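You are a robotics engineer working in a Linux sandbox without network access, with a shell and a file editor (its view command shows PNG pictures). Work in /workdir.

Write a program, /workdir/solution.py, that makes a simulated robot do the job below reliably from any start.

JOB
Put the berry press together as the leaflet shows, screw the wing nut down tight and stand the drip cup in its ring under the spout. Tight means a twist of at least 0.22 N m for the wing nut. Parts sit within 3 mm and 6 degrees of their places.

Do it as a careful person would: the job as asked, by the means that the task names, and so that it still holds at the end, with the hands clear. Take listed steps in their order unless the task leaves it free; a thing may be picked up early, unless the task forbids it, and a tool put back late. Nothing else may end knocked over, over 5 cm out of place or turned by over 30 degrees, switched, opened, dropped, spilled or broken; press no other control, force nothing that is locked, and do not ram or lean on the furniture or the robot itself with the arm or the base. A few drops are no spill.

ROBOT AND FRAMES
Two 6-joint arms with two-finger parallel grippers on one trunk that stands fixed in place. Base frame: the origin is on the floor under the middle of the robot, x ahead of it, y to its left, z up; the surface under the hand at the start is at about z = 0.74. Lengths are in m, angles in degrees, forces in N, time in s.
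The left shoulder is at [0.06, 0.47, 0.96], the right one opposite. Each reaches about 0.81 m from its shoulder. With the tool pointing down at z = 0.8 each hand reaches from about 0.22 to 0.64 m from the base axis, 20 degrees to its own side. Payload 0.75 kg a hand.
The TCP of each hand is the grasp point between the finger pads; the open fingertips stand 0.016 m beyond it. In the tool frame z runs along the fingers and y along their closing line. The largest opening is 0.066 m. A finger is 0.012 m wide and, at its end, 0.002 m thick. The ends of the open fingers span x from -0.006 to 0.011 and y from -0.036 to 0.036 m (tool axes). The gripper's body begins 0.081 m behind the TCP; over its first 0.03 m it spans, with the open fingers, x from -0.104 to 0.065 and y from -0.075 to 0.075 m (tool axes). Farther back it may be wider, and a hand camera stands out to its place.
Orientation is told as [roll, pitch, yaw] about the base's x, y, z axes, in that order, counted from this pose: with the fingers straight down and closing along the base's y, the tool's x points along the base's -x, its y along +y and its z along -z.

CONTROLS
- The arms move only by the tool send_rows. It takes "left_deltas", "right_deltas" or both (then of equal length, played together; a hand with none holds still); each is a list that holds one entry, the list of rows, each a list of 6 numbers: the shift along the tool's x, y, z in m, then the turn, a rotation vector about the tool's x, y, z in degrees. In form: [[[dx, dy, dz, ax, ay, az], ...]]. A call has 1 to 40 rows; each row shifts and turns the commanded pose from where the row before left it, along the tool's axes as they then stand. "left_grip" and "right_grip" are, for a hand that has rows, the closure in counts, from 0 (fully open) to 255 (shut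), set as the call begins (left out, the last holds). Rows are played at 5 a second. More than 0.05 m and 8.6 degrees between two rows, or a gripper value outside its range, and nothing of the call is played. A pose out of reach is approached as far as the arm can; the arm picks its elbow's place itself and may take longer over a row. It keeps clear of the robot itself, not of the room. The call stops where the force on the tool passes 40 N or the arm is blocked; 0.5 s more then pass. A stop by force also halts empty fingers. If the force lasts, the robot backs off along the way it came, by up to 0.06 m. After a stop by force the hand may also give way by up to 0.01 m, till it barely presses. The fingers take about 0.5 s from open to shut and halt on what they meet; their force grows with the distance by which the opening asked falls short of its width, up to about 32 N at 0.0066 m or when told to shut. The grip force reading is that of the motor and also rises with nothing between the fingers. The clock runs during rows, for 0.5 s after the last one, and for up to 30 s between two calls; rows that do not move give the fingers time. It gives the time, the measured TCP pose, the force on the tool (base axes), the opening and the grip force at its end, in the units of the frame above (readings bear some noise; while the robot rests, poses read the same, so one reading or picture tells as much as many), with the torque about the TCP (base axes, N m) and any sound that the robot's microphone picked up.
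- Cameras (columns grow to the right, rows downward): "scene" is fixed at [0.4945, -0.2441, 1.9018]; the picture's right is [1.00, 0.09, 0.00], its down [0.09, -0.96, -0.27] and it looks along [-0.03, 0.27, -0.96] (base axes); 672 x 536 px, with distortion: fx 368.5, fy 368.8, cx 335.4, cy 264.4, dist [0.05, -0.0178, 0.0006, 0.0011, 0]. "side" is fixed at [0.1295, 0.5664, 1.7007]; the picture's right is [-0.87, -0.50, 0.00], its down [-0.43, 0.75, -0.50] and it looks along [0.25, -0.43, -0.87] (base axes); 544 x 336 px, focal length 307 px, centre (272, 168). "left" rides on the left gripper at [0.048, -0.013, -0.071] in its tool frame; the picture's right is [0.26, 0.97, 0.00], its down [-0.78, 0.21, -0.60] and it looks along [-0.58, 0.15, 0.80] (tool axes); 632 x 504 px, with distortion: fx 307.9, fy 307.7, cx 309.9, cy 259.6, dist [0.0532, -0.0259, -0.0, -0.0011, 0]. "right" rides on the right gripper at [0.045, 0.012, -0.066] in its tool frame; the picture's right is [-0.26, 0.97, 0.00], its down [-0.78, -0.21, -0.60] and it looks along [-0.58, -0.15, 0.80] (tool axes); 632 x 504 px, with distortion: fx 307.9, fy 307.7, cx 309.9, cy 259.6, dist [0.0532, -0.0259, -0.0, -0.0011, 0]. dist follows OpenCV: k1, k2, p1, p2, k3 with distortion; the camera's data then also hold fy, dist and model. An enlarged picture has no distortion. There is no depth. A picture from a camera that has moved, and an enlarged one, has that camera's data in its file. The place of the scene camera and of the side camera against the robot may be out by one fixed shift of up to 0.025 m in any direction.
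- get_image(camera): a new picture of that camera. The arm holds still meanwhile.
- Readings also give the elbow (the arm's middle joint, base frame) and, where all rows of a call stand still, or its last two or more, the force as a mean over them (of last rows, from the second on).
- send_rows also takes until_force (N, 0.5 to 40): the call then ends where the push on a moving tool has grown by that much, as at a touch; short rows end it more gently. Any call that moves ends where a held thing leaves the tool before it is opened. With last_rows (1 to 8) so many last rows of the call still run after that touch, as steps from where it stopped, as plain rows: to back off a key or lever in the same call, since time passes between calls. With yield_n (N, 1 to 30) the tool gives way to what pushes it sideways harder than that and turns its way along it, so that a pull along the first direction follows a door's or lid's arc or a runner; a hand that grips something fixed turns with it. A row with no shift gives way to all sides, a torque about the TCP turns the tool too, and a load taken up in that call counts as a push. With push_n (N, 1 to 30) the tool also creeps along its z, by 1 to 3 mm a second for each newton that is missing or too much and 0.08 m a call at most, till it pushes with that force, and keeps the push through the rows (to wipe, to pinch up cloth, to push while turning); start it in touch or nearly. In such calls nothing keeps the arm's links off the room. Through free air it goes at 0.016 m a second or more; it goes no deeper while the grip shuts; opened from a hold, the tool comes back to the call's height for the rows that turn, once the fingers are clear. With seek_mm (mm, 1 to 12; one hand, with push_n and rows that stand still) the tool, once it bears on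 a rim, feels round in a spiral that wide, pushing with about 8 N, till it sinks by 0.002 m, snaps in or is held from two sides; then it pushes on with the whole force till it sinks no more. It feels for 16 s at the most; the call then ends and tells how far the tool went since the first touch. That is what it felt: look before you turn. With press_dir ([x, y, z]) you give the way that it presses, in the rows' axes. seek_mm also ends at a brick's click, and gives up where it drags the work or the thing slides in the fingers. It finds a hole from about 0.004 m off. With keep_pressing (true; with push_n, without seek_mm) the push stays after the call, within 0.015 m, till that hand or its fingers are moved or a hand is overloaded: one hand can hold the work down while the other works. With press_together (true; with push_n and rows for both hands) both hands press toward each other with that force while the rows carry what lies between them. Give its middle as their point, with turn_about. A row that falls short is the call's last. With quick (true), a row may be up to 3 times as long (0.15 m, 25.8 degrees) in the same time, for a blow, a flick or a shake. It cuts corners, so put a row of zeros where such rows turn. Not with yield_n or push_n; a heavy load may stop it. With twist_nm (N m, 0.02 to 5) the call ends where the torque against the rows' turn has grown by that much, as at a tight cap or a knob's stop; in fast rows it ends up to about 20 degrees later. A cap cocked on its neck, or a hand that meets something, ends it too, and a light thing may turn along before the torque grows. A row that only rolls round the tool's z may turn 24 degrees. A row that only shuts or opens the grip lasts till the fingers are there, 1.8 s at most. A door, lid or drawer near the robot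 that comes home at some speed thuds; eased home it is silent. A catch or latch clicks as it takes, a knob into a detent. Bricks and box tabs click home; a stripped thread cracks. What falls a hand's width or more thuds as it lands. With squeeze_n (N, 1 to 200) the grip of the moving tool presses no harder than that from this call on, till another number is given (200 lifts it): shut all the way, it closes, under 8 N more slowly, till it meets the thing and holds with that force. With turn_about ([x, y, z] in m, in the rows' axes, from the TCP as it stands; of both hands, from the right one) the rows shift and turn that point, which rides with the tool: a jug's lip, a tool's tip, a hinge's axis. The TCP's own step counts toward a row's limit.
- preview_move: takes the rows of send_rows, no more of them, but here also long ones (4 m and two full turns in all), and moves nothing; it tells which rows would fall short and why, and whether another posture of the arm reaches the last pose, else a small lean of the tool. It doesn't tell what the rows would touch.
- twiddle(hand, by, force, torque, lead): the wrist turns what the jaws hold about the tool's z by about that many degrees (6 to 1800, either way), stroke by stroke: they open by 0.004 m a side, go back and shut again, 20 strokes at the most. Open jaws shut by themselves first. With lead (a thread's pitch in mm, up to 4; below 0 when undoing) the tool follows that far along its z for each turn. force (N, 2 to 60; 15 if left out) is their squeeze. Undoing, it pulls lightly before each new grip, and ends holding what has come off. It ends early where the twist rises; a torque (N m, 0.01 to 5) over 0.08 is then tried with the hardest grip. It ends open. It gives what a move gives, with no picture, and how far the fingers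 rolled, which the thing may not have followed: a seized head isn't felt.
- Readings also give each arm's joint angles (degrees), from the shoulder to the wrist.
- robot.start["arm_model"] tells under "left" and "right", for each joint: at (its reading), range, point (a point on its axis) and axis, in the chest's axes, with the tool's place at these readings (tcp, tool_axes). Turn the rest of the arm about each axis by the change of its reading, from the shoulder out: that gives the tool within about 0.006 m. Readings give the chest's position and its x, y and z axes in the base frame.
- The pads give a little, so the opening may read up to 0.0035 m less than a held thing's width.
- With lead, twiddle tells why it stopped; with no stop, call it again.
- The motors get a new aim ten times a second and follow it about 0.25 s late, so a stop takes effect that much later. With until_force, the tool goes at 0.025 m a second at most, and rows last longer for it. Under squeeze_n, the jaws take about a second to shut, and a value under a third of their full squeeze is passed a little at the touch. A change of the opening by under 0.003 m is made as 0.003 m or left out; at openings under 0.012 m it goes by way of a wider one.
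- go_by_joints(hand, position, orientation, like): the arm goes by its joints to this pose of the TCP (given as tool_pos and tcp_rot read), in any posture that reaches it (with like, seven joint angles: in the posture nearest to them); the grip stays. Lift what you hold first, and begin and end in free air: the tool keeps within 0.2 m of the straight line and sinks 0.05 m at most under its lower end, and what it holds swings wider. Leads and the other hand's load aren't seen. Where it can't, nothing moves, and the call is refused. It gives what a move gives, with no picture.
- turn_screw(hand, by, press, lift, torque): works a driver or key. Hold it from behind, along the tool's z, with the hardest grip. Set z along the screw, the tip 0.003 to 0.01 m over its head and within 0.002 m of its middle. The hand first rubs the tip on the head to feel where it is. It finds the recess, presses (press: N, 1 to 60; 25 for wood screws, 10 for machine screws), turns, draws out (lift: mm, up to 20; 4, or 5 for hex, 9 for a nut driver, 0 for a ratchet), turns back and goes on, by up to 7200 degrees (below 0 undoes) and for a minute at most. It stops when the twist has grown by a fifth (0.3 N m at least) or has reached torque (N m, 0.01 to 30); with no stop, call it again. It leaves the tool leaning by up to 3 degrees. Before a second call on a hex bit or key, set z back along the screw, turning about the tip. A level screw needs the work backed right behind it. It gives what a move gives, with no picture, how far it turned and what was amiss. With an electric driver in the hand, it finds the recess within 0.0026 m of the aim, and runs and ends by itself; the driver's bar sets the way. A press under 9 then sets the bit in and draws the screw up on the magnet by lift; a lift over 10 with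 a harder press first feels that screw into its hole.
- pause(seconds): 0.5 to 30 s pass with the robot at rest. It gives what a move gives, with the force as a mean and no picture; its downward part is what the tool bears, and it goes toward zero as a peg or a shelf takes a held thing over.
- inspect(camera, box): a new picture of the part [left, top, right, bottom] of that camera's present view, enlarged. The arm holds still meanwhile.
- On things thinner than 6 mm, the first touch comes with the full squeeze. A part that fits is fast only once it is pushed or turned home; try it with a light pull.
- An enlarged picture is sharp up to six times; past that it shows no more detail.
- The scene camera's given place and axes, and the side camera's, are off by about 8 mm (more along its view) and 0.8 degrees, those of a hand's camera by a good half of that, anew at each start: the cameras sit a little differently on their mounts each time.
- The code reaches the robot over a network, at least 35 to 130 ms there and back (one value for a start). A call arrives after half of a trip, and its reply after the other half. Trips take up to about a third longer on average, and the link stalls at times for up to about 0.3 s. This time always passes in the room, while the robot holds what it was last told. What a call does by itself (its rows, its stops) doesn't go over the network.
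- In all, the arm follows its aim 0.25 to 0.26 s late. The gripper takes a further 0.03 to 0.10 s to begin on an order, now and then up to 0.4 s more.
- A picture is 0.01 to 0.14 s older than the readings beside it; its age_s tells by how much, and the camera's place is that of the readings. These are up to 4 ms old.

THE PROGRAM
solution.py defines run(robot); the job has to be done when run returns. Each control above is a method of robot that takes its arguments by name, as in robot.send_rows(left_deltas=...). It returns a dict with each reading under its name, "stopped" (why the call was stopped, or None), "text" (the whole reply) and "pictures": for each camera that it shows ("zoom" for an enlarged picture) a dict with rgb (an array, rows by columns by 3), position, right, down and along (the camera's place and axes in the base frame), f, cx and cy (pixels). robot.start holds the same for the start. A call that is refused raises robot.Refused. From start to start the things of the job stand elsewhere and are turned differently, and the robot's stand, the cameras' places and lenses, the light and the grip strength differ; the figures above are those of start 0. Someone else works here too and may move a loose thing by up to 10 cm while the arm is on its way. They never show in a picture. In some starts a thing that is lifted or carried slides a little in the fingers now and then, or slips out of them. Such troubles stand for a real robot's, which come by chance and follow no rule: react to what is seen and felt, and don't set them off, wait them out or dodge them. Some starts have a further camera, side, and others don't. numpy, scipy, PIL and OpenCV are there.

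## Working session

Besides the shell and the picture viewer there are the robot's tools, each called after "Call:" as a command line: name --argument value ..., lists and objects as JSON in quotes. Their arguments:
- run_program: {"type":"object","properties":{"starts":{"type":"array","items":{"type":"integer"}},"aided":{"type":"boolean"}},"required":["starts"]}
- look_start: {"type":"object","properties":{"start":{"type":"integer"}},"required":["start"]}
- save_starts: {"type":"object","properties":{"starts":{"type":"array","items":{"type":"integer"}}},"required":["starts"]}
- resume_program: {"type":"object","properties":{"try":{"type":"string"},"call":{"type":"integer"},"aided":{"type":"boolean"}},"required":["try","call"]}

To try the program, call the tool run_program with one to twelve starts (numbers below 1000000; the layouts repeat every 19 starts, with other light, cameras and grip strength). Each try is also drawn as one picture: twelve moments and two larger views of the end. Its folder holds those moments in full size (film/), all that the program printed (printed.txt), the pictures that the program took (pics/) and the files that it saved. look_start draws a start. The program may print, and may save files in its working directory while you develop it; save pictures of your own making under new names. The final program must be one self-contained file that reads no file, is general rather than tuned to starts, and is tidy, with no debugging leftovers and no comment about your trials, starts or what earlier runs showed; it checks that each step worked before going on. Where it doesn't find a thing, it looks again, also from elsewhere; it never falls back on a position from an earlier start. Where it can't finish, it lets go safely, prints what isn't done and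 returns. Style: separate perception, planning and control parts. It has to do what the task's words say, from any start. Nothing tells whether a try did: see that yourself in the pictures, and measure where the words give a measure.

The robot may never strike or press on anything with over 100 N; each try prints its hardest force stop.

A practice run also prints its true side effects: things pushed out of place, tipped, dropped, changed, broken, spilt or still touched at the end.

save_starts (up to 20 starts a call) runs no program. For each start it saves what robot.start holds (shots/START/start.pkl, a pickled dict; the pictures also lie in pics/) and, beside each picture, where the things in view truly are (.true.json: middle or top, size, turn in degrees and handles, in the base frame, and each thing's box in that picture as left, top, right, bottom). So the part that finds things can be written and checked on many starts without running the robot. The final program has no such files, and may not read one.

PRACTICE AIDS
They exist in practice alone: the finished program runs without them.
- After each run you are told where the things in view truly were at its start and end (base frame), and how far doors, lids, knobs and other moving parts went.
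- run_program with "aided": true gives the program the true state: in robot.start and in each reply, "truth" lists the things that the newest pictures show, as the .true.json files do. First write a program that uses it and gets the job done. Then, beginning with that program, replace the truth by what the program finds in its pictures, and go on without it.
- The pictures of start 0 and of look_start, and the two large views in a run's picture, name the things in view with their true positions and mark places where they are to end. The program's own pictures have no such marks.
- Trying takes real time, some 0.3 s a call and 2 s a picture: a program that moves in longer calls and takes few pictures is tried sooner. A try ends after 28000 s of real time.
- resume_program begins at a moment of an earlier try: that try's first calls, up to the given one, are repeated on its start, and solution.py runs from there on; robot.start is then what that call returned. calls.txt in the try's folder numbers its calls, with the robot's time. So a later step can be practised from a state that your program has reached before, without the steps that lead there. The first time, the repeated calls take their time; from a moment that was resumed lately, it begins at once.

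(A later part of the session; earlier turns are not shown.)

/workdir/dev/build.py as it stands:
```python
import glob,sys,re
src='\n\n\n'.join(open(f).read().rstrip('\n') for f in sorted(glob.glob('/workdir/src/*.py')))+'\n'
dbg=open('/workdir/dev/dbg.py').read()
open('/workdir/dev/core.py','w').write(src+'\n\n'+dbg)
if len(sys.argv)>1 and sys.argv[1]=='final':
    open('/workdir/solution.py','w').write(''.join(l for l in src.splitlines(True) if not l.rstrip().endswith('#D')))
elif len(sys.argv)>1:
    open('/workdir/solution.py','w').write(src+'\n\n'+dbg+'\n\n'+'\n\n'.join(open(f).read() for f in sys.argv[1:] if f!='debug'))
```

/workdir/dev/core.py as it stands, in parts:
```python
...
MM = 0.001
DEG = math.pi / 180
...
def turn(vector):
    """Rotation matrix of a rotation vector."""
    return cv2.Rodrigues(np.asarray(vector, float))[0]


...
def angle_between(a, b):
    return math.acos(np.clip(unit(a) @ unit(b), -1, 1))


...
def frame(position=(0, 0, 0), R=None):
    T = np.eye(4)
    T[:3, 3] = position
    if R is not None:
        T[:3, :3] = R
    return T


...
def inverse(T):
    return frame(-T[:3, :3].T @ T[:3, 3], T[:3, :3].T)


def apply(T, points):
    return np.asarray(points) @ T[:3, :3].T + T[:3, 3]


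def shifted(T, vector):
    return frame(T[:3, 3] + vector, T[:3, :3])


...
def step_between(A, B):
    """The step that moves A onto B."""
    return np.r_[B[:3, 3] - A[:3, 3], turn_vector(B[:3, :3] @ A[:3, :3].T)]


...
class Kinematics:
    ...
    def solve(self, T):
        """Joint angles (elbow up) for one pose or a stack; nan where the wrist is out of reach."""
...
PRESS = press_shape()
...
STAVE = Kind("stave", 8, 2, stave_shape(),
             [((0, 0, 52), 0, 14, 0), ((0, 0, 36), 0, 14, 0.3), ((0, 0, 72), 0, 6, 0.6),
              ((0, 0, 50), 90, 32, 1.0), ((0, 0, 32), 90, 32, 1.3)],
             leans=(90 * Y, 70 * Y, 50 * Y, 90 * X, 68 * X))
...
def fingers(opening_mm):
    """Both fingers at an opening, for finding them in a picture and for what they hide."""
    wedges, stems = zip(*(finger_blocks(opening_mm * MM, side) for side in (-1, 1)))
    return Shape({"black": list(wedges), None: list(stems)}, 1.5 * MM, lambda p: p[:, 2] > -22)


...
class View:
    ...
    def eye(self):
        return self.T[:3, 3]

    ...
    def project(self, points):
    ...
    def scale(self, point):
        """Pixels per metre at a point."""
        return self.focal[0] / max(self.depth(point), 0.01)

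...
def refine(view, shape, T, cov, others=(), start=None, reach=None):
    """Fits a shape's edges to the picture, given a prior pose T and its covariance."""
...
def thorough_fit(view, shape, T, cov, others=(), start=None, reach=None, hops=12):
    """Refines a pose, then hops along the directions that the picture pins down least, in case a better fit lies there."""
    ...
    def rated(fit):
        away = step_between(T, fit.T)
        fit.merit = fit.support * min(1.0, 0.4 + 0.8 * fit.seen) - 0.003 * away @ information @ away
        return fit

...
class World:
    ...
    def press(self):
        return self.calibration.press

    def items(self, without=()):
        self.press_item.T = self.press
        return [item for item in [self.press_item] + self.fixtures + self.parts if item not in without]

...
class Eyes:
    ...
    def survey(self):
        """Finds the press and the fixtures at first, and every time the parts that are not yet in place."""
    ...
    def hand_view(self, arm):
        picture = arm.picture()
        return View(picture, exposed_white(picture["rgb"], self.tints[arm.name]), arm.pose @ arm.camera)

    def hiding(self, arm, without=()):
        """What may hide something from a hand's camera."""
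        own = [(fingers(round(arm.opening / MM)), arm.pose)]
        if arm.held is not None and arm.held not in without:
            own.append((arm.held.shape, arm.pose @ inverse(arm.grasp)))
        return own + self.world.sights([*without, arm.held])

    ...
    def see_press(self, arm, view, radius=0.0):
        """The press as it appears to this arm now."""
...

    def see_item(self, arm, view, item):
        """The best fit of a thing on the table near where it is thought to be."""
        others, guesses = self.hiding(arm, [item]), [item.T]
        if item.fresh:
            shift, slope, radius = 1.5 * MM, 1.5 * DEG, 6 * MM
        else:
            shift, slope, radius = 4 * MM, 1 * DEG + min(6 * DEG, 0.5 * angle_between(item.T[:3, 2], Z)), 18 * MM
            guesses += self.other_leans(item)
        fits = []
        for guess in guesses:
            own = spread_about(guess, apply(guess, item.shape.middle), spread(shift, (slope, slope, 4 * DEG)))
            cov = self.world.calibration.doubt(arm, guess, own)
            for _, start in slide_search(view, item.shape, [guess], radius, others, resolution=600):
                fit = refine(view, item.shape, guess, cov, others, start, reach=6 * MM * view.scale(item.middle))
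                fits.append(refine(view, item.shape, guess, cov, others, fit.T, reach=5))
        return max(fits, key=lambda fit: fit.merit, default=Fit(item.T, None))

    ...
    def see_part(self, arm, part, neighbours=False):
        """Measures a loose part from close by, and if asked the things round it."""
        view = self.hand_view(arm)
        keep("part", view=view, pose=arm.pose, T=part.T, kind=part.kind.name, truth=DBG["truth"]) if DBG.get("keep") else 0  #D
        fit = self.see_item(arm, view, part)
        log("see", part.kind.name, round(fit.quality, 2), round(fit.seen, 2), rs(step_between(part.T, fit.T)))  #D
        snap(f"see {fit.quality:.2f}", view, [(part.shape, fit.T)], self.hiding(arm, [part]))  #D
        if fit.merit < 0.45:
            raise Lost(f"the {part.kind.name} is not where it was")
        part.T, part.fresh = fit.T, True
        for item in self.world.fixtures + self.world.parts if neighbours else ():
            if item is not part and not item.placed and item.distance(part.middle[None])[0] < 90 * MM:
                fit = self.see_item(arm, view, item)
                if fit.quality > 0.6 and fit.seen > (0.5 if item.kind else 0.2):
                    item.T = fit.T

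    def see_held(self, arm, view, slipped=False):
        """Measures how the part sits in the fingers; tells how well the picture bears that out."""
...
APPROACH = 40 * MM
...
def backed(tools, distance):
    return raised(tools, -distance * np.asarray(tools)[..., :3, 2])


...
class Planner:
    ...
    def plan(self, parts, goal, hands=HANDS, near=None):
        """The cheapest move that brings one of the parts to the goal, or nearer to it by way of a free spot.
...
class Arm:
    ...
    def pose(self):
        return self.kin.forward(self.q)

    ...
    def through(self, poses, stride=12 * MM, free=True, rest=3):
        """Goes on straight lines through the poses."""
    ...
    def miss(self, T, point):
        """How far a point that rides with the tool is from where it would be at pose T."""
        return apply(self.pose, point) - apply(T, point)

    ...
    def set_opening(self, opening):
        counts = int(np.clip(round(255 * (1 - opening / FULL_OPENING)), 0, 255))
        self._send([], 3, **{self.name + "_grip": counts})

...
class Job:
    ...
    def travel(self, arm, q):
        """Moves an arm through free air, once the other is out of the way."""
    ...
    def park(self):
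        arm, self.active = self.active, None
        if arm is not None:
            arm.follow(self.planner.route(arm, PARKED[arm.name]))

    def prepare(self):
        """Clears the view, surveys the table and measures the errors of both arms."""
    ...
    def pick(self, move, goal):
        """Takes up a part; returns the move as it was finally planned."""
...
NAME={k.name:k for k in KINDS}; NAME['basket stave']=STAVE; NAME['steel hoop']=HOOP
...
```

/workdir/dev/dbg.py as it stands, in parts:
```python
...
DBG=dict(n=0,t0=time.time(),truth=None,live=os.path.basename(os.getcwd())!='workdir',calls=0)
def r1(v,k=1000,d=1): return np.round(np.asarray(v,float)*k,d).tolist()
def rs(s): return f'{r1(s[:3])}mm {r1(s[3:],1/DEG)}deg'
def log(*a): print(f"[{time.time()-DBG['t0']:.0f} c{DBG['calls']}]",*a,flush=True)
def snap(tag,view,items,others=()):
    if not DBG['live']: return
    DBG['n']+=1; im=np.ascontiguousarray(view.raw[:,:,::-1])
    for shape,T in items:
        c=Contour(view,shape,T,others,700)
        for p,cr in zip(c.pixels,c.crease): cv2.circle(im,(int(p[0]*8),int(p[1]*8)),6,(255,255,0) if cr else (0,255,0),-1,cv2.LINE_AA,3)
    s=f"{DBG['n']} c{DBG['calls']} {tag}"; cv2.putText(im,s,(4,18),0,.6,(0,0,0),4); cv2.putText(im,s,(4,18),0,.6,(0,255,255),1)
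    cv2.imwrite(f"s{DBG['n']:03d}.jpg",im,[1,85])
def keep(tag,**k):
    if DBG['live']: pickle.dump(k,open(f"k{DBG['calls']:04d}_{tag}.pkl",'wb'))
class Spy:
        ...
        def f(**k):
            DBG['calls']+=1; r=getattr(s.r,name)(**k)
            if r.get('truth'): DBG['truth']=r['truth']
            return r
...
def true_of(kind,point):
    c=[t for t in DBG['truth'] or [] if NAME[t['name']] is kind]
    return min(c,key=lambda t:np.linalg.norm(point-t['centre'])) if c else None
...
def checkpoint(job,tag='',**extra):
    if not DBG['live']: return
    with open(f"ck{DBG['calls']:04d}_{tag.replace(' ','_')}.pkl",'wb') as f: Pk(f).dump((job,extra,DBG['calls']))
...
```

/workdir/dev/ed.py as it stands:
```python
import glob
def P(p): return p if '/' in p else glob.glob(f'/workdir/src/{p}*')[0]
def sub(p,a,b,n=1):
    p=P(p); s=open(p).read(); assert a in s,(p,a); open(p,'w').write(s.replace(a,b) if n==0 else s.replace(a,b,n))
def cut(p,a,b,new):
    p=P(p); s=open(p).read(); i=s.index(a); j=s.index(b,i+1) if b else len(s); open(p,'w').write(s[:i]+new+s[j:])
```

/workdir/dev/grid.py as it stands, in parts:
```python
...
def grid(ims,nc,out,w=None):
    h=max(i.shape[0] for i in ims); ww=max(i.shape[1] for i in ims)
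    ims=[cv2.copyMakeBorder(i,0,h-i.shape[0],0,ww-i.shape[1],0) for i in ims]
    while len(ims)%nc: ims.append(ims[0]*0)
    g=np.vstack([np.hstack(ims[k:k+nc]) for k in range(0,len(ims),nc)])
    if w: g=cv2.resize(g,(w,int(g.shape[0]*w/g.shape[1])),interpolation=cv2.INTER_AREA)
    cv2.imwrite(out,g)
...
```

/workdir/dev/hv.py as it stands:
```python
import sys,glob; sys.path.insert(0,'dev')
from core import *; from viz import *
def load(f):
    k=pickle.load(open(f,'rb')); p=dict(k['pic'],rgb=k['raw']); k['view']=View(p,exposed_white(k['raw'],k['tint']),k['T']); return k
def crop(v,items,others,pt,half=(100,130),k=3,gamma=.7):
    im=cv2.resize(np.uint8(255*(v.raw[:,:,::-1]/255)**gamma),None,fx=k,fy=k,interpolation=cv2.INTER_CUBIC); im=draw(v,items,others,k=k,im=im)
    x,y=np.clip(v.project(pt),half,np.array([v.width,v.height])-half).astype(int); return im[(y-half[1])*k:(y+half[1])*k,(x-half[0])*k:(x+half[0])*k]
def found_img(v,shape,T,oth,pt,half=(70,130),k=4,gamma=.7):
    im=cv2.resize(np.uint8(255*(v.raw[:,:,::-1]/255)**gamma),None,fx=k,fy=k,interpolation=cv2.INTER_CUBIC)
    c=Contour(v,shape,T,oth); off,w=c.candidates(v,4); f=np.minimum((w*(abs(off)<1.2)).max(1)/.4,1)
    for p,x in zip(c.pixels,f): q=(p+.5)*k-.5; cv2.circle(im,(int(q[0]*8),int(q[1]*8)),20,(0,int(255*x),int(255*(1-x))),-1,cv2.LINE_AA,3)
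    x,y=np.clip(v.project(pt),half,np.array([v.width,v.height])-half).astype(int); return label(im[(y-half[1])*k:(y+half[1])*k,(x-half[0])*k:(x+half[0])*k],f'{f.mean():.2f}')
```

```bash
cd /workdir && export OMP_NUM_THREADS=1 && cat > /tmp/p.py <<'E'
import sys; sys.path.insert(0,'dev')
from ed import *
sub('38','''shift, slope, radius = 1.5 * MM, 1.5 * DEG, 6 * MM''','''shift, slope, radius = 1.5 * MM, 0.5 * DEG + min(2 * DEG, 0.3 * angle_between(item.T[:3, 2], Z)), 6 * MM''')
sub('38','''4 * MM, 1 * DEG + min(6 * DEG, 0.5 * angle_between(item.T[:3, 2], Z)), 18 * MM''','''4 * MM, 0.5 * DEG + min(6 * DEG, 0.5 * angle_between(item.T[:3, 2], Z)), 26 * MM''')
sub('38','''                fit = refine(view, item.shape, guess, cov, others, start, reach=6 * MM * view.scale(item.middle))
                fits.append(refine(view, item.shape, guess, cov, others, fit.T, reach=5))
''','''                fits.append(thorough_fit(view, item.shape, guess, cov, others, start, 6 * MM * view.scale(item.middle), hops))
''')
sub('38','def see_item(self, arm, view, item):','def see_item(self, arm, view, item, hops=9):')
sub('38','fit = self.see_item(arm, view, item)','fit = self.see_item(arm, view, item, hops=1)')
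sub('30',"fit.merit = fit.support * min(1.0, 0.4 + 0.8 * fit.seen) - 0.003 * away @ information @ away","fit.merit = fit.support * min(1.0, 0.4 + 0.8 * fit.seen) - 0.003 * min(away @ information @ away, 30)")
E
python3 /tmp/p.py; cat > dev/e_ins.py <<'E'
def hover(job,arm,move):
    goal=move.goal
    job.travel(arm,arm.kin.solve(shifted(move.seat,goal.rises[0]+10*MM*Z)@arm.grasp))
    arm.through([shifted(move.seat,goal.rises[0])@arm.grasp])
    return look(job,arm,move,'hover')
def look(job,arm,move,tag,sn=True):
    v=job.eyes.hand_view(arm); job.eyes.see_held(arm,v); f=job.eyes.see_press(arm,v)
    P=arm.pose@inverse(arm.grasp)
    if sn:
        keep(tag,raw=v.raw,pic={k:x for k,x in DBG['pic'].items() if k!='rgb'},T=v.T,pose=arm.pose,P=P,press=f.T,kind=move.part.kind.name,truth=DBG['truth'],opening=arm.opening,tint=job.eyes.tints[arm.name])
        snap(tag,v,[(PRESS,f.T),(move.part.shape,P)],job.eyes.hiding(arm,[job.world.press_item,move.part]))
    return f.T@inverse(job.world.press)@move.seat
def off(arm,seat): return rs(step_between(np.eye(4),inverse(seat)@arm.pose@inverse(arm.grasp)))
def height(arm,seat): return (inverse(seat)@arm.pose@inverse(arm.grasp))[2,3]
def attempt(job,arm,move,method,o):
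    goal=move.goal; e=goal.entry
    arm.through([shifted(move.true,Z*(e+16*MM))@arm.grasp]); arm.through([shifted(move.true,Z*(e+11*MM))@arm.grasp])
    seat=move.true=look(job,arm,move,'low',False); S=seat@frame([o[0]*MM,o[1]*MM,0])
    at=lambda h:shifted(S,Z*(e+h*MM))@arm.grasp
    if method[0]=='t':
        a,b=method[1:3]; sx=np.sign(seat[:3,0]@(seat[:3,3]-job.world.press[:3,3])); sy=1
        A=np.array([sx*7,sy*16,0])*MM
        def tl(inn,h,k=1): return S@frame(A+np.array([-sx*inn,-sy*inn,h])*MM+Z*e,turn(k*np.array([-sy*b,sx*a,0])*DEG))@frame(-A)@arm.grasp
        arm.through([tl(2.3,9)]); arm.through([tl(2.3,5.5)]); arm.through([tl(2.3,2.5)]); pre=r1(inverse(seat)[:3,:3]@arm.miss(tl(2.3,2.5),apply(inverse(arm.grasp),A)))
        arm.through([tl(2.3,-5),tl(-2.5,-5),tl(-2,-5.5,.5),tl(-1.5,-6,0),tl(-.5,-8,0),tl(0,-9,0)],2*MM,free=False)
    else:
        arm.through([at(7.5)]); arm.through([at(4.5)]); arm.through([at(2)]); pre=r1(inverse(seat)[:3,:3]@arm.miss(at(2),inverse(arm.grasp)[:3,3]))
        path=[at(-5)]
        if method[0]=='d':
            n=32; path+=[shifted(at(-5),seat[:3,:3]@[math.cos(k*math.pi/4),math.sin(k*math.pi/4),0]*(.7+method[1]*k/n)*MM) for k in range(n)]
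        arm.through(path+[at(-9)],2.5*MM,free=False)
    h=(height(arm,seat)-e)/MM
    print('RES',goal.name,method,o,'IN' if h<-5 else 'no',round(h,1),pre,off(arm,seat),arm.force,flush=True)
    return h<-5,seat
def run(robot):
    robot=Spy(robot); job=Job(robot); job.prepare(); checkpoint(job,'ready'); rnd=np.random.default_rng(3)
    for goal in [job.steps[1][k] for k in (0,3,6)]:
        log('=====',goal.name)
        for _ in range(3):
            move=job.planner.plan([p for p in job.world.parts if p.kind is goal.kind and not p.placed],goal)
            try: move=job.pick(move,goal); break
            except Lost as e: log(e); job.park(); job.eyes.survey()
        arm=job.arms[move.hand]; log('opening',r1(arm.opening))
        if move.goal is not goal: return
        move.true=hover(job,arm,move); checkpoint(job,goal.name,move=move)
        for r in (0,1.5):
            for method in (('s',),('t',7,3),('t',11,4.5),('d',3.5)):
                for n in range(2):
                    a=rnd.uniform(0,6.28); ok,seat=attempt(job,arm,move,method,(round(r*math.cos(a),1),round(r*math.sin(a),1)))
                    arm.through([shifted(seat,Z*(goal.entry+20*MM))@arm.grasp],6*MM,free=False)
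        for _ in range(4):
            ok,seat=attempt(job,arm,move,('t',9,4),(0,0))
            if ok: break
            arm.through([shifted(seat,Z*(goal.entry+20*MM))@arm.grasp],6*MM,free=False)
        else: return
        arm.through([shifted(seat,Z*(-1*MM))@arm.grasp],6*MM,free=False); log('down',off(arm,seat),arm.force)
        arm.set_opening(move.release); part=arm.held; arm.held=None; part.T=move.seat; part.placed=True
        arm.through([backed(arm.pose,APPROACH)],free=False)
        v=job.eyes.hand_view(arm); t=true_of(part.kind,part.middle); log('TRUE final',t and (r1(t['centre']),t['yaw'],t['tilt'])); snap('after',v,[])
        arm.through([shifted(arm.pose,30*MM*Z)])
    job.park()
E
cat >> dev/dbg.py <<'E'
def quiet(tag): 
    open('log.txt','a').write(tag+'\n')
E
python3 - <<'E'
s=open('/workdir/dev/dbg.py').read()
s=s.replace('''def log(*a): print(f"[{time.time()-DBG['t0']:.0f} c{DBG['calls']}]",*a,flush=True)''','''def log(*a): print(f"[{time.time()-DBG['t0']:.0f} c{DBG['calls']}]",*a,flush=True,file=open('log.txt','a') if DBG['live'] else None)''')
s=s[:s.index('def quiet')]
open('/workdir/dev/dbg.py','w').write(s)
E
sed -i "s/print('RES',\(.*\),flush=True)/log('RES',\1)/" dev/e_ins.py; python3 dev/build.py dev/e_ins.py
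```

```text
(no output)
```

Call:
run_program --starts '[1,9,5]' --aided true

```text
start 1: the program crashed; ended at 223 s after 86 calls; force stops 0; side effects: bp stave3 is still touched; bp stave3 does not stay where it was left; picture: runs/018_start1/film.png
truly, at the start (base frame, m): sieve disc middle [0.343, -0.251, 0.759], turned -104.0 degrees; basket stave middle [0.32, 0.48, 0.779], turned 42.0 degrees; basket stave middle [0.291, 0.097, 0.779], turned 89.0 degrees; basket stave middle [0.467, 0.532, 0.779], turned -52.0 degrees; basket stave middle [0.391, 0.504, 0.779], turned -2.0 degrees; basket stave middle [0.307, 0.316, 0.787], turned 68.0 degrees; basket stave middle [0.611, 0.075, 0.779], turned 47.0 degrees; basket stave middle [0.28, 0.055, 0.779], turned 136.0 degrees; basket stave middle [0.588, 0.141, 0.779], turned -142.0 degrees; steel hoop middle [0.58, 0.3, 0.762], turned -119.0 degrees; press plate middle [0.424, -0.549, 0.77], turned -166.0 degrees; spacer block middle [0.482, -0.209, 0.753], turned -72.0 degrees; spacer block middle [0.726, -0.386, 0.745], turned -131.0 degrees; thrust washer middle [0.458, -0.4, 0.76], turned -94.0 degrees; drip cup middle [0.497, -0.306, 0.765], turned 27.0 degrees; wing nut middle [0.672, -0.198, 0.752], turned -135.0 degrees
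truly, at the end (base frame, m): sieve disc middle [0.343, -0.251, 0.759], turned -104.0 degrees; basket stave middle [0.32, 0.48, 0.779], turned 42.0 degrees; basket stave middle [0.291, 0.097, 0.779], turned 89.0 degrees; basket stave middle [0.492, 0.019, 0.885], turned 0.0 degrees; basket stave middle [0.391, 0.504, 0.779], turned -2.0 degrees; basket stave middle [0.307, 0.316, 0.787], turned 68.0 degrees; basket stave middle [0.611, 0.075, 0.779], turned 47.0 degrees; basket stave middle [0.28, 0.055, 0.779], turned 136.0 degrees; basket stave middle [0.588, 0.141, 0.779], turned -142.0 degrees; steel hoop middle [0.58, 0.3, 0.762], turned -119.0 degrees; press plate middle [0.424, -0.549, 0.77], turned -166.0 degrees; spacer block middle [0.482, -0.209, 0.753], turned -72.0 degrees; spacer block middle [0.726, -0.386, 0.745], turned -131.0 degrees; thrust washer middle [0.458, -0.4, 0.76], turned -94.0 degrees; drip cup middle [0.497, -0.306, 0.765], turned 27.0 degrees; wing nut middle [0.672, -0.198, 0.752], turned -135.0 degrees
Traceback (most recent call last):
  File "solution.py", line 1994, in run
    a=rnd.uniform(0,6.28); ok,seat=attempt(job,arm,move,method,(round(r*math.cos(a),1),round(r*math.sin(a),1)))
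                                   ~~~~~~~^^^^^^^^^^^^^^^^^^^^^^^^^^^^^^^^^^^^^^^^^^^^^^^^^^^^^^^^^^^^^^^^^^^^^
  File "solution.py", line 1969, in attempt
    arm.through([tl(2.3,9)]); arm.through([tl(2.3,5.5)]); arm.through([tl(2.3,2.5)]); pre=r1(inverse(seat)[:3,:3]@arm.miss(tl(2.3,2.5),apply(inverse(arm.grasp),A)))
    ~~~~~~~~~~~^^^^^^^^^^^^^
  File "solution.py", line 1758, in through
    raise Trouble(f"the {self.name} arm cannot reach")
<run_path>.Trouble: the left arm cannot reach

start 9: the program crashed; ended at 201 s after 83 calls; force stops 0; side effects: bp stave7 is still touched; bp stave7 does not stay where it was left; picture: runs/018_start9/film.png
truly, at the start (base frame, m): sieve disc middle [0.38, -0.346, 0.759], turned 119.0 degrees; basket stave middle [0.283, -0.006, 0.779], turned -168.0 degrees; basket stave middle [0.292, 0.201, 0.787], turned 88.0 degrees; basket stave middle [0.512, 0.31, 0.787], turned 101.0 degrees; basket stave middle [0.292, 0.109, 0.787], turned 102.0 degrees; basket stave middle [0.352, 0.163, 0.787], turned -90.0 degrees; basket stave middle [0.45, 0.273, 0.787], turned -149.0 degrees; basket stave middle [0.389, 0.379, 0.779], turned 169.0 degrees; basket stave middle [0.317, 0.405, 0.779], turned -3.0 degrees; steel hoop middle [0.521, 0.142, 0.761], turned 175.0 degrees; press plate middle [0.501, -0.607, 0.77], turned -13.0 degrees; spacer block middle [0.622, -0.216, 0.745], turned 62.0 degrees; spacer block middle [0.592, -0.36, 0.753], turned 96.0 degrees; thrust washer middle [0.458, -0.51, 0.76], turned -90.0 degrees; drip cup middle [0.305, -0.611, 0.757], turned 165.0 degrees; wing nut middle [0.497, -0.319, 0.76], turned 92.0 degrees
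truly, at the end (base frame, m): sieve disc middle [0.38, -0.346, 0.759], turned 119.0 degrees; basket stave middle [0.283, -0.006, 0.779], turned -168.0 degrees; basket stave middle [0.292, 0.201, 0.787], turned 88.0 degrees; basket stave middle [0.512, 0.31, 0.787], turned 101.0 degrees; basket stave middle [0.292, 0.109, 0.787], turned 102.0 degrees; basket stave middle [0.352, 0.163, 0.787], turned -90.0 degrees; basket stave middle [0.45, 0.273, 0.787], turned -149.0 degrees; basket stave middle [0.476, -0.042, 0.879], turned -135.0 degrees; basket stave middle [0.317, 0.405, 0.779], turned -3.0 degrees; steel hoop middle [0.521, 0.142, 0.761], turned 175.0 degrees; press plate middle [0.501, -0.607, 0.77], turned -13.0 degrees; spacer block middle [0.622, -0.216, 0.745], turned 62.0 degrees; spacer block middle [0.592, -0.36, 0.753], turned 96.0 degrees; thrust washer middle [0.458, -0.51, 0.76], turned -90.0 degrees; drip cup middle [0.305, -0.611, 0.757], turned 165.0 degrees; wing nut middle [0.497, -0.319, 0.76], turned 92.0 degrees
Traceback (most recent call last):
  File "solution.py", line 1994, in run
    a=rnd.uniform(0,6.28); ok,seat=attempt(job,arm,move,method,(round(r*math.cos(a),1),round(r*math.sin(a),1)))
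                                   ~~~~~~~^^^^^^^^^^^^^^^^^^^^^^^^^^^^^^^^^^^^^^^^^^^^^^^^^^^^^^^^^^^^^^^^^^^^^
  File "solution.py", line 1969, in attempt
    arm.through([tl(2.3,9)]); arm.through([tl(2.3,5.5)]); arm.through([tl(2.3,2.5)]); pre=r1(inverse(seat)[:3,:3]@arm.miss(tl(2.3,2.5),apply(inverse(arm.grasp),A)))
    ~~~~~~~~~~~^^^^^^^^^^^^^
  File "solution.py", line 1758, in through
    raise Trouble(f"the {self.name} arm cannot reach")
<run_path>.Trouble: the left arm cannot reach

start 5: the program ran to its end; ended at 1142 s after 521 calls; force stops 0; side effects: none; picture: runs/018_start5/film.png
truly, at the start (base frame, m): sieve disc middle [0.557, -0.23, 0.759], turned 24.0 degrees; basket stave middle [0.502, 0.358, 0.779], turned 1.0 degrees; basket stave middle [0.447, 0.409, 0.787], turned -161.0 degrees; basket stave middle [0.445, 0.458, 0.787], turned 160.0 degrees; basket stave middle [0.353, 0.563, 0.787], turned -172.0 degrees; basket stave middle [0.327, 0.687, 0.747], turned -92.0 degrees; basket stave middle [0.624, 0.312, 0.779], turned -115.0 degrees; basket stave middle [0.603, 0.271, 0.779], turned -107.0 degrees; basket stave middle [0.403, 0.363, 0.779], turned 178.0 degrees; steel hoop middle [0.542, 0.591, 0.761], turned -146.0 degrees; press plate middle [0.331, -0.104, 0.778], turned -91.0 degrees; spacer block middle [0.643, -0.109, 0.745], turned 70.0 degrees; spacer block middle [0.436, -0.095, 0.753], turned 115.0 degrees; thrust washer middle [0.458, -0.21, 0.76], turned -90.0 degrees; drip cup middle [0.627, 0.071, 0.757], turned 112.0 degrees; wing nut middle [0.361, -0.335, 0.752], turned -91.0 degrees
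truly, at the end (base frame, m): sieve disc middle [0.557, -0.23, 0.759], turned 24.0 degrees; basket stave middle [0.477, 0.259, 0.853], turned 45.0 degrees; basket stave middle [0.447, 0.409, 0.787], turned -161.0 degrees; basket stave middle [0.399, 0.259, 0.853], turned -45.0 degrees; basket stave middle [0.383, 0.22, 0.853], turned 180.0 degrees; basket stave middle [0.327, 0.687, 0.747], turned -92.0 degrees; basket stave middle [0.624, 0.312, 0.779], turned -115.0 degrees; basket stave middle [0.603, 0.271, 0.779], turned -107.0 degrees; basket stave middle [0.403, 0.363, 0.779], turned 178.0 degrees; steel hoop middle [0.542, 0.592, 0.761], turned -146.0 degrees; press plate middle [0.331, -0.104, 0.778], turned -91.0 degrees; spacer block middle [0.643, -0.109, 0.745], turned 70.0 degrees; spacer block middle [0.436, -0.095, 0.753], turned 115.0 degrees; thrust washer middle [0.458, -0.21, 0.76], turned -90.0 degrees; drip cup middle [0.627, 0.071, 0.757], turned 112.0 degrees; wing nut middle [0.361, -0.335, 0.752], turned -91.0 degrees
```

```bash
cd /workdir; for s in 1 9 5; do echo == $s; grep -E "RES|move|TRUE final|down" runs/018_start$s/log.txt | sed 's/^\[[0-9]* c[0-9]*\] //; s/RES stave //; s/[(),]//g; s/  */ /g' | cut -c1-150; done; tail -1 runs/018_start5/log.txt
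```

```text
== 1
move S3:l 0.6 w14z52 t29/30 o36/29
3 's' 0.0 0.0 IN -8.6 [0.2 -0.2 0.7] [-0.9 -0.2 5.4]mm [0.1 0.1 0.1]deg [ 1.7 -1.4 3.2]
3 's' 0.0 0.0 IN -5.1 [0.3 -0.7 -3.1] [-0.7 -0.7 8.9]mm [-0.1 0.0 0.1]deg [-4.5 3.5 1.8]
3 't' 7 3 0.0 -0.0 IN -6.4 [-0.4 -0.3 -1.2] [-1.0 0.3 7.6]mm [0.1 -0.1 -0.1]deg [ 15. -12.2 -2.1]
3 't' 7 3 -0.0 -0.0 IN -5.9 [-1.7 -1.5 -0.8] [-0.7 0.0 8.1]mm [0.3 0.2 0.1]deg [ 14.9 -11.6 -0.3]
== 9
move S4:l 1.1 w14z52 t40/40 o36/29
4 's' 0.0 0.0 IN -7.0 [1.5 -0.7 -1.3] [-0.2 -0.1 7.0]mm [-0.0 -0.0 0.1]deg [ 1.1 -1.6 2.8]
4 's' 0.0 0.0 no -3.9 [-0.2 0.7 2.5] [-0.1 1.9 10.1]mm [0.4 -0.2 0.2]deg [ 1.7 -1.6 9.1]
4 't' 7 3 0.0 -0.0 IN -8.5 [-0.7 1.5 2.3] [-0.3 0.9 5.5]mm [0.2 -0.3 -0.1]deg [ 11.5 -14.7 -4.3]
4 't' 7 3 -0.0 -0.0 IN -10.7 [-0.8 -0.2 -0.5] [0.2 0.8 3.3]mm [0.2 -0.0 0.3]deg [ 10. -12.6 -2.7]
== 5
move S6:l 0.1 w14z52 t2/-0 o36/29
6 's' 0.0 0.0 IN -7.3 [-0.2 -0.4 -0.7] [0.0 0.8 6.7]mm [-0.0 0.0 0.4]deg [ 0.6 -0.6 2.9]
6 's' 0.0 0.0 no -2.7 [-0.2 -0.4 -0.2] [1.8 -0.4 11.3]mm [0.0 -0.4 -0.1]deg [-0.1 -0.2 17.3]
6 't' 7 3 0.0 -0.0 IN -8.3 [1.9 0.8 0.5] [-0.3 0.9 5.7]mm [0.1 0.1 0.1]deg [-4.9 3.3 1. ]
6 't' 7 3 -0.0 -0.0 no -2.5 [-1.2 -0.1 -1.3] [1.8 5.0 11.5]mm [0.3 -0.6 0.3]deg [-8.8 6.6 10.9]
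6 't' 11 4.5 0.0 0.0 no -2.7 [0.6 0.7 0.6] [1.4 4.8 11.3]mm [0.6 -0.4 0.4]deg [-6.9 4.9 11.6]
6 't' 11 4.5 -0.0 0.0 IN -8.1 [-0.8 1.6 -0.3] [0.1 1.3 5.9]mm [0.1 0.3 0.3]deg [-5.6 4.9 1.9]
6 'd' 3.5 -0.0 0.0 no -2.4 [1.7 -0.2 0.3] [3.4 -2.7 11.6]mm [0.3 -0.6 -0.3]deg [ 0.2 -1.1 13.8]
6 'd' 3.5 0.0 0.0 no -2.4 [-1.3 0.5 -1.7] [4.1 -2.6 11.6]mm [0.3 -0.5 -0.3]deg [-0.1 -1.7 15.1]
6 's' -0.1 -1.5 no -3.0 [-0.1 -0.9 -1.7] [1.5 -1.7 11.0]mm [-0.1 -0.7 -0.1]deg [ 0.2 0. 16.3]
6 's' 1.1 1.0 no -2.6 [-1.3 0.4 -0.9] [3.4 3.4 11.4]mm [0.4 -0.5 -0.1]deg [-0.7 1. 16.6]
6 't' 7 3 -1.2 0.9 IN -8.3 [-0.8 -1.0 0.0] [0.0 1.6 5.7]mm [0.1 0.0 0.2]deg [-7.4 4.9 0.5]
6 't' 7 3 -1.5 -0.2 IN -8.3 [-0.2 -0.0 0.5] [0.1 1.3 5.7]mm [0.4 -0.1 0.3]deg [-6.6 4.1 -0.4]
6 't' 11 4.5 -1.4 0.6 no -2.5 [-1.0 1.0 0.4] [1.3 4.1 11.5]mm [0.2 -0.6 0.2]deg [-5.9 5.4 11.2]
6 't' 11 4.5 -1.3 -0.8 no -2.3 [-0.4 1.0 -1.2] [1.5 3.3 11.7]mm [0.5 -0.7 0.8]deg [-5.1 4.6 9.3]
6 'd' 3.5 -0.1 -1.5 no -2.6 [0.1 -1.3 -0.8] [3.8 -3.7 11.4]mm [0.1 -0.7 -0.1]deg [ 0.9 -2.6 16.6]
6 'd' 3.5 1.4 -0.4 no -2.5 [0.5 1.0 1.4] [4.7 0.3 11.5]mm [0.4 -0.6 -0.2]deg [ 0.5 -0.2 15.5]
6 't' 9 4 0 0 IN -9.3 [-0.2 0.0 0.1] [0.1 1.6 4.7]mm [0.0 0.0 -0.2]deg [-7.1 5.2 1.5]
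down [-0.2 1.6 -1.3]mm [0.4 0.0 -0.2]deg [ 0.6 -1.5 3.5]
TRUE final [399.0 259.0 853.0] -45.0 0
move S7:l 0.1 w14z52 t-2/-0 o36/29
7 's' -0.0 0.0 IN -8.4 [1.1 0.2 -0.0] [1.2 0.2 5.6]mm [0.2 0.0 -0.3]deg [1.8 0. 3.2]
7 's' -0.0 -0.0 IN -8.5 [-0.5 1.0 -0.4] [1.3 -0.2 5.5]mm [-0.0 -0.1 0.2]deg [ 0.2 -0.8 2.5]
7 't' 7 3 -0.0 -0.0 IN -7.3 [-0.8 0.7 -1.1] [2.1 -1.2 6.7]mm [-0.3 -0.4 -0.1]deg [-4.2 3.5 1.2]
7 't' 7 3 -0.0 0.0 IN -8.0 [0.0 0.2 -0.6] [1.6 -0.5 6.0]mm [-0.1 -0.1 -0.5]deg [-5.3 3.4 1. ]
7 't' 11 4.5 0.0 0.0 IN -8.9 [-1.0 0.4 -0.2] [1.6 -0.8 5.1]mm [0.0 0.0 -0.1]deg [-8.5 6.2 0. ]
7 't' 11 4.5 0.0 -0.0 IN -8.1 [-0.4 2.0 -2.2] [1.1 -0.7 5.9]mm [-0.4 0.1 -0.1]deg [-3.3 4.1 1.8]
7 'd' 3.5 -0.0 0.0 IN -8.2 [0.5 0.6 1.4] [0.6 0.3 5.8]mm [0.3 -0.4 -0.1]deg [ 8.5 -7.1 -2.6]
7 'd' 3.5 -0.0 0.0 IN -8.4 [0.7 0.9 -0.2] [0.9 -0.1 5.6]mm [0.2 -0.4 -0.5]deg [ 8.4 -6. -2.2]
7 's' 1.2 -0.9 IN -7.2 [-0.7 0.2 -0.8] [1.2 -0.4 6.8]mm [0.2 0.1 0.1]deg [ 1.6 -0.1 4.7]
7 's' -1.3 -0.8 IN -7.9 [1.1 -0.1 -0.4] [0.8 -0.2 6.1]mm [0.0 -0.3 -0.0]deg [ 1.8 -0.4 3.5]
7 't' 7 3 -1.5 0.3 IN -9.1 [0.2 1.0 0.3] [1.3 -0.7 4.9]mm [-0.3 -0.3 -0.2]deg [-2.1 2. 0.2]
7 't' 7 3 0.2 -1.5 IN -9.7 [-0.3 0.7 -0.0] [1.7 -0.8 4.3]mm [0.1 0.1 -0.1]deg [-8.1 7.4 0.2]
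7 't' 11 4.5 1.5 0.3 IN -6.5 [-0.9 1.3 -2.4] [1.6 -0.7 7.5]mm [-0.2 0.1 -0.2]deg [-6.1 5.7 1.2]
7 't' 11 4.5 -0.4 -1.4 no -1.1 [-0.1 0.9 -0.5] [1.2 -4.8 12.9]mm [-0.7 -0.6 -0.6]deg [-6.8 5.6 13.4]
7 'd' 3.5 -1.1 1.1 no -0.5 [-1.5 0.2 -0.9] [0.6 -5.6 13.5]mm [-1.1 -0.7 -0.1]deg [ 6.3 -6.2 3. ]
7 'd' 3.5 1.3 0.8 IN -9.0 [-1.6 0.6 -2.0] [1.9 -0.8 5.0]mm [-0.3 -0.1 -0.2]deg [ 7.3 -5.6 -2.4]
7 't' 9 4 0 0 IN -7.8 [-1.0 1.3 -1.6] [1.3 -0.6 6.2]mm [-0.3 -0.3 -0.3]deg [-6.5 4.8 -0.9]
down [0.9 -0.1 0.1]mm [-0.4 -0.4 -0.3]deg [ 2.1 -1.5 3.2]
TRUE final [383.0 220.0 853.0] 180.0 0
move S4:l 0.2 w14z52 t-2/-0 o36/29
4 's' -0.0 -0.0 IN -8.9 [-0.1 0.8 0.6] [0.3 0.6 5.1]mm [0.1 0.2 0.1]deg [ 0.8 -0.2 2.8]
4 's' 0.0 -0.0 no -4.7 [0.2 0.4 -0.1] [0.9 -1.6 9.3]mm [-0.4 0.3 -0.1]deg [1.1 0. 7.4]
4 't' 7 3 0.0 0.0 IN -8.0 [-1.3 -0.2 -0.3] [0.8 -0.4 6.0]mm [-0.1 -0.1 -0.2]deg [-5.7 2.8 0.9]
4 't' 7 3 -0.0 -0.0 no -2.9 [0.6 -0.1 -0.2] [4.3 -1.2 11.1]mm [-0.3 -0.2 0.3]deg [-8.1 4.9 7.4]
4 't' 11 4.5 -0.0 0.0 IN -5.0 [2.7 1.4 -0.1] [0.6 -2.5 9.0]mm [-0.4 -0.3 -0.7]deg [-4.2 3.3 3.9]
4 't' 11 4.5 -0.0 -0.0 IN -8.1 [0.1 0.2 0.5] [0.7 0.1 5.9]mm [-0.3 -0.1 -0.1]deg [-4.5 2.8 2.4]
4 'd' 3.5 -0.0 -0.0 no -4.1 [-2.0 -0.6 -1.4] [0.0 0.1 9.9]mm [-0.4 0.0 0.2]deg [ 9.1 -3.9 -0.5]
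4 'd' 3.5 0.0 0.0 IN -5.1 [0.9 0.1 -1.2] [0.7 -1.1 8.9]mm [-0.3 -0.2 -0.1]deg [ 7.4 -3.7 -0.4]
4 's' 0.7 -1.3 no -3.2 [0.5 0.9 0.6] [0.9 -0.7 10.8]mm [-0.0 -0.1 -0.1]deg [-1.6 0.5 15.2]
4 's' -0.8 -1.3 no -2.9 [-1.4 -0.0 -0.6] [-1.5 -4.0 11.1]mm [-0.5 0.1 -0.1]deg [-0.9 1.9 12.8]
4 't' 7 3 -0.6 -1.4 no -3.2 [0.4 0.7 0.9] [1.1 -1.5 10.8]mm [-0.1 -0.2 -0.5]deg [-11.1 6.8 10.5]
4 't' 7 3 0.6 -1.4 no -2.2 [-0.0 1.0 -1.1] [2.0 -4.0 11.8]mm [-0.5 -0.4 0.0]deg [-6.8 4.7 10. ]
4 't' 11 4.5 -1.4 0.7 IN -5.1 [-0.1 0.6 0.9] [1.1 -2.3 8.9]mm [-0.6 -0.3 -0.2]deg [-3.3 1.9 4.3]
4 't' 11 4.5 0.1 -1.5 IN -10.5 [0.5 0.5 -0.4] [0.4 -0.8 3.5]mm [0.1 0.1 0.1]deg [-12.1 5.9 1.8]
4 'd' 3.5 1.1 -1.0 no -4.4 [-0.4 -0.1 -1.2] [1.0 -2.5 9.6]mm [-0.6 -0.1 0.2]deg [ 7.8 -3.6 1.5]
4 'd' 3.5 1.2 0.9 no -3.8 [0.1 0.5 -2.5] [1.5 -2.6 10.2]mm [-0.7 -0.4 -0.1]deg [10.8 -4.7 -0.1]
4 't' 9 4 0 0 no -2.1 [0.2 0.4 -0.5] [5.1 -2.0 11.9]mm [-0.6 -0.4 0.6]deg [-9.4 6.3 9. ]
4 't' 9 4 0 0 no -3.1 [0.4 0.5 -0.0] [4.0 -3.1 10.9]mm [-0.6 -0.6 0.3]deg [-6.7 4.2 8. ]
4 't' 9 4 0 0 IN -8.9 [0.6 0.0 0.7] [0.9 -0.5 5.1]mm [0.2 -0.0 -0.3]deg [-8.8 5.7 1.2]
down [1.1 0.2 -1.2]mm [0.2 -0.3 -0.5]deg [-1.5 0.6 3.1]
TRUE final [477.0 259.0 853.0] 45.0 0
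[756 c519] TRUE final ([477.0, 259.0, 853.0], 45.0, 0)
```

```bash
cd /workdir && export OMP_NUM_THREADS=1 && ls runs/018_start*/k*; cat > dev/t.py <<'E'
import sys; sys.path.insert(0,'dev')
from hv import *
ims=[]
for f in sorted(glob.glob(sys.argv[1])):
    k=load(f); v=k['view']; K=NAME[k['kind']]; oth=[(fingers(round(k['opening']/MM)),k['pose'])]
    ims.append(crop(v,[(PRESS,k['press'],(0,255,255)),(K.shape,k['P'],(0,255,0))],oth+[(K.shape,shifted(k['P'],0*Z))],apply(k['P'],K.shape.middle),half=(80,110),k=3))
grid(ims,4,'/tmp/v.jpg')
E
python3 dev/t.py 'runs/018_start[59]/k*hover.pkl'; grep -E "held|press" runs/018_start5/log.txt | sed -n 7,30p | cut -c1-110
```

```text
runs/018_start1/k0049_hover.pkl
runs/018_start5/k0051_hover.pkl
runs/018_start5/k0206_hover.pkl
runs/018_start5/k0364_hover.pkl
runs/018_start9/k0048_hover.pkl
[127 c51] held 0 0.58 0.56 [-0.1, -1.0, 0.8]mm [1.2, 0.2, 0.2]deg [0.08, 0.13, 0.36]
[127 c51] press 0.8 0.32 [-0.5, -2.6, -1.4]mm [0.1, 1.6, -0.6]deg [0.13, 0.18, 0.14]
[130 c54] held 0 0.59 0.59 [0.2, -0.1, 0.1]mm [0.1, 0.2, -0.3]deg [0.08, 0.14, 0.35]
[130 c54] press 0.8 0.3 [-0.2, -3.0, -1.6]mm [0.1, 1.6, -0.6]deg [0.12, 0.17, 0.12]
[139 c62] held 0 0.6 0.58 [-0.2, 0.2, -0.1]mm [-0.3, -0.3, 0.2]deg [0.08, 0.12, 0.33]
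[139 c62] press 0.79 0.31 [-0.4, -3.1, -1.7]mm [0.1, 1.6, -0.6]deg [0.12, 0.16, 0.12]
[148 c70] held 0 0.62 0.6 [-0.3, -0.1, 0.0]mm [0.2, -0.2, -0.1]deg [0.08, 0.13, 0.35]
[148 c70] press 0.8 0.3 [-0.5, -2.7, -1.4]mm [0.0, 1.7, -0.6]deg [0.12, 0.16, 0.12]
[160 c78] held 0 0.62 0.6 [-0.1, 0.5, -0.1]mm [-0.6, -0.1, 0.0]deg [0.08, 0.13, 0.38]
[160 c78] press 0.78 0.29 [-0.3, -3.1, -1.6]mm [0.1, 1.6, -0.6]deg [0.12, 0.16, 0.12]
[172 c86] held 0 0.6 0.59 [0.0, -0.3, 0.1]mm [0.4, 0.1, -0.2]deg [0.08, 0.12, 0.34]
[172 c86] press 0.81 0.29 [-0.5, -3.1, -1.6]mm [0.1, 1.6, -0.6]deg [0.12, 0.16, 0.12]
[185 c94] held 0 0.58 0.57 [0.2, -0.1, -0.2]mm [0.1, 0.3, -0.0]deg [0.08, 0.13, 0.39]
[185 c94] press 0.8 0.3 [-0.5, -2.9, -1.7]mm [0.0, 1.7, -0.6]deg [0.12, 0.16, 0.12]
[195 c102] held 0 0.6 0.58 [-0.1, 0.4, 0.1]mm [-0.4, -0.1, 0.1]deg [0.08, 0.13, 0.36]
[195 c102] press 0.8 0.29 [-0.4, -3.0, -1.7]mm [0.1, 1.6, -0.6]deg [0.12, 0.16, 0.12]
[204 c110] held 0 0.59 0.58 [-0.3, -0.1, 0.0]mm [0.2, -0.4, -0.1]deg [0.08, 0.12, 0.34]
[204 c110] press 0.8 0.3 [-0.5, -3.0, -1.6]mm [0.1, 1.7, -0.6]deg [0.12, 0.16, 0.12]
[213 c118] held 0 0.55 0.55 [-0.1, -0.1, -0.1]mm [-0.0, -0.2, 0.2]deg [0.08, 0.14, 0.41]
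[213 c118] press 0.78 0.3 [-0.6, -2.8, -1.5]mm [0.1, 1.6, -0.6]deg [0.12, 0.17, 0.12]
[223 c126] held 0 0.61 0.6 [-0.7, -0.1, 0.1]mm [0.2, -0.7, 0.0]deg [0.08, 0.12, 0.32]
[223 c126] press 0.77 0.3 [-0.3, -2.9, -1.6]mm [0.1, 1.6, -0.6]deg [0.12, 0.17, 0.13]
[233 c134] held 0 0.59 0.58 [0.0, -0.1, -0.1]mm [0.1, 0.0, -0.1]deg [0.08, 0.13, 0.35]
[233 c134] press 0.82 0.31 [-0.3, -3.0, -1.5]mm [0.0, 1.7, -0.6]deg [0.12, 0.17, 0.13]
```

View /tmp/v.jpg

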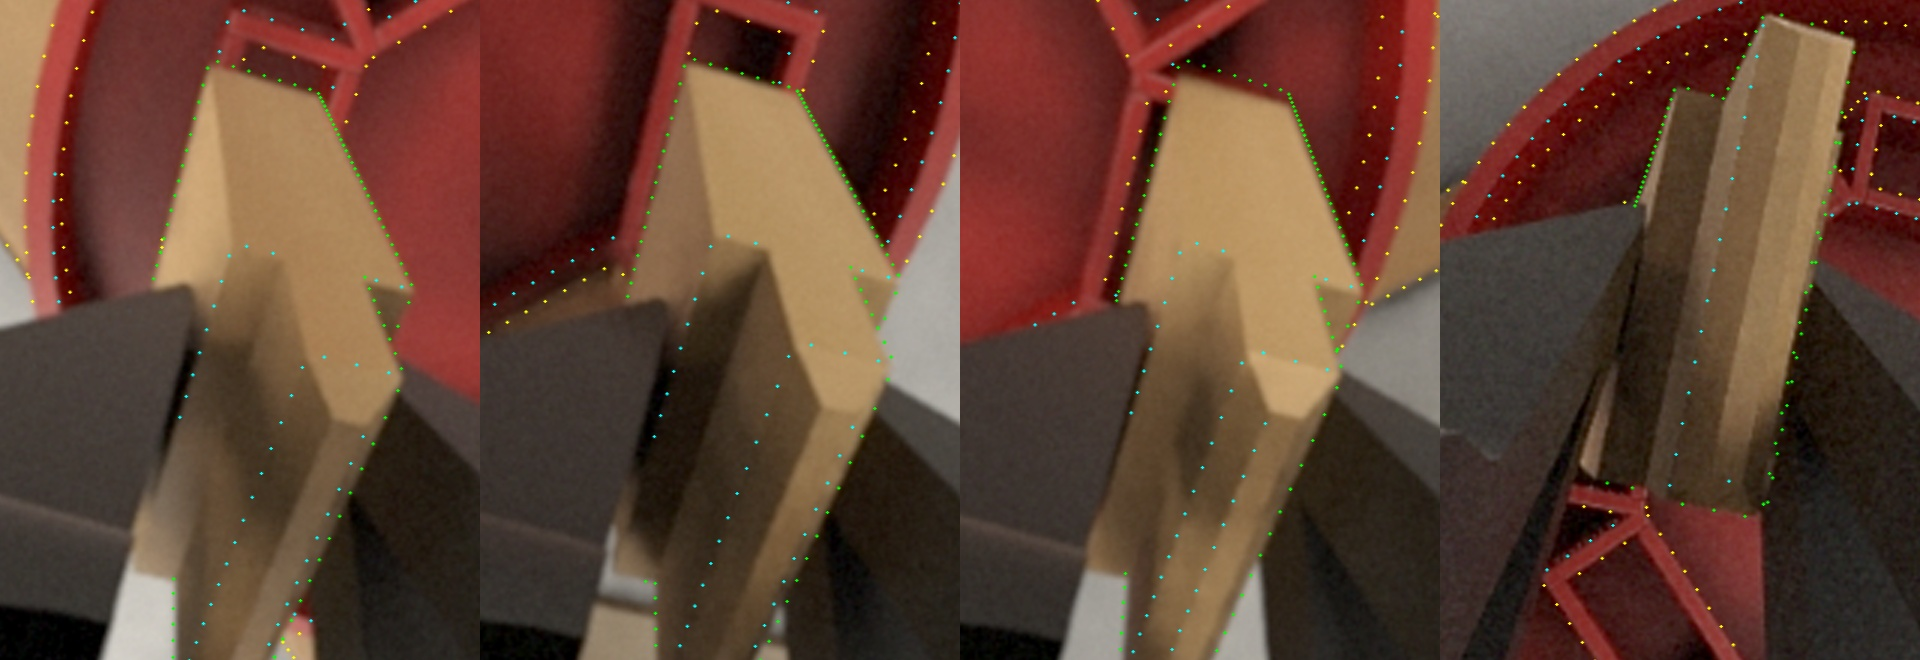

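```bash
cd /workdir && export OMP_NUM_THREADS=1 && cat > dev/t.py <<'E'
import sys; sys.path.insert(0,'dev')
from hv import *
from scipy.optimize import least_squares
ims=[]
for f in ['runs/018_start5/k0206_hover.pkl','runs/018_start5/k0364_hover.pkl','runs/018_start9/k0048_hover.pkl']:
    k=load(f); v=k['view']; K=5; x,y=v.project(apply(k['P'],STAVE.shape.middle)).astype(int); x0,y0=x-62,y-(95 if 't5' in f else 115)
    print(x0,y0,r1(apply(inverse(k['P']),v.eye)))
    c=v.raw[y0:y0+240,x0:x0+125,::-1]; c=cv2.resize(np.uint8(255*(c/255)**.6),None,fx=K,fy=K,interpolation=cv2.INTER_CUBIC)
    for p in STAVE.shape.corners:
        q=(v.project(apply(k['P'],p))-[x0,y0]+.5)*K-.5; cv2.circle(c,tuple(q.astype(int)),3,(0,255,0),-1)
    ims.append(c)
cv2.imwrite('/tmp/v.jpg',np.hstack(ims),[1,92])
E
python3 dev/t.py
```

```text
266 98 [16.9, -36.6, 123.8]
266 97 [-14.5, 39.5, 126.1]
237 107 [-10.8, -14.1, 133.1]
```

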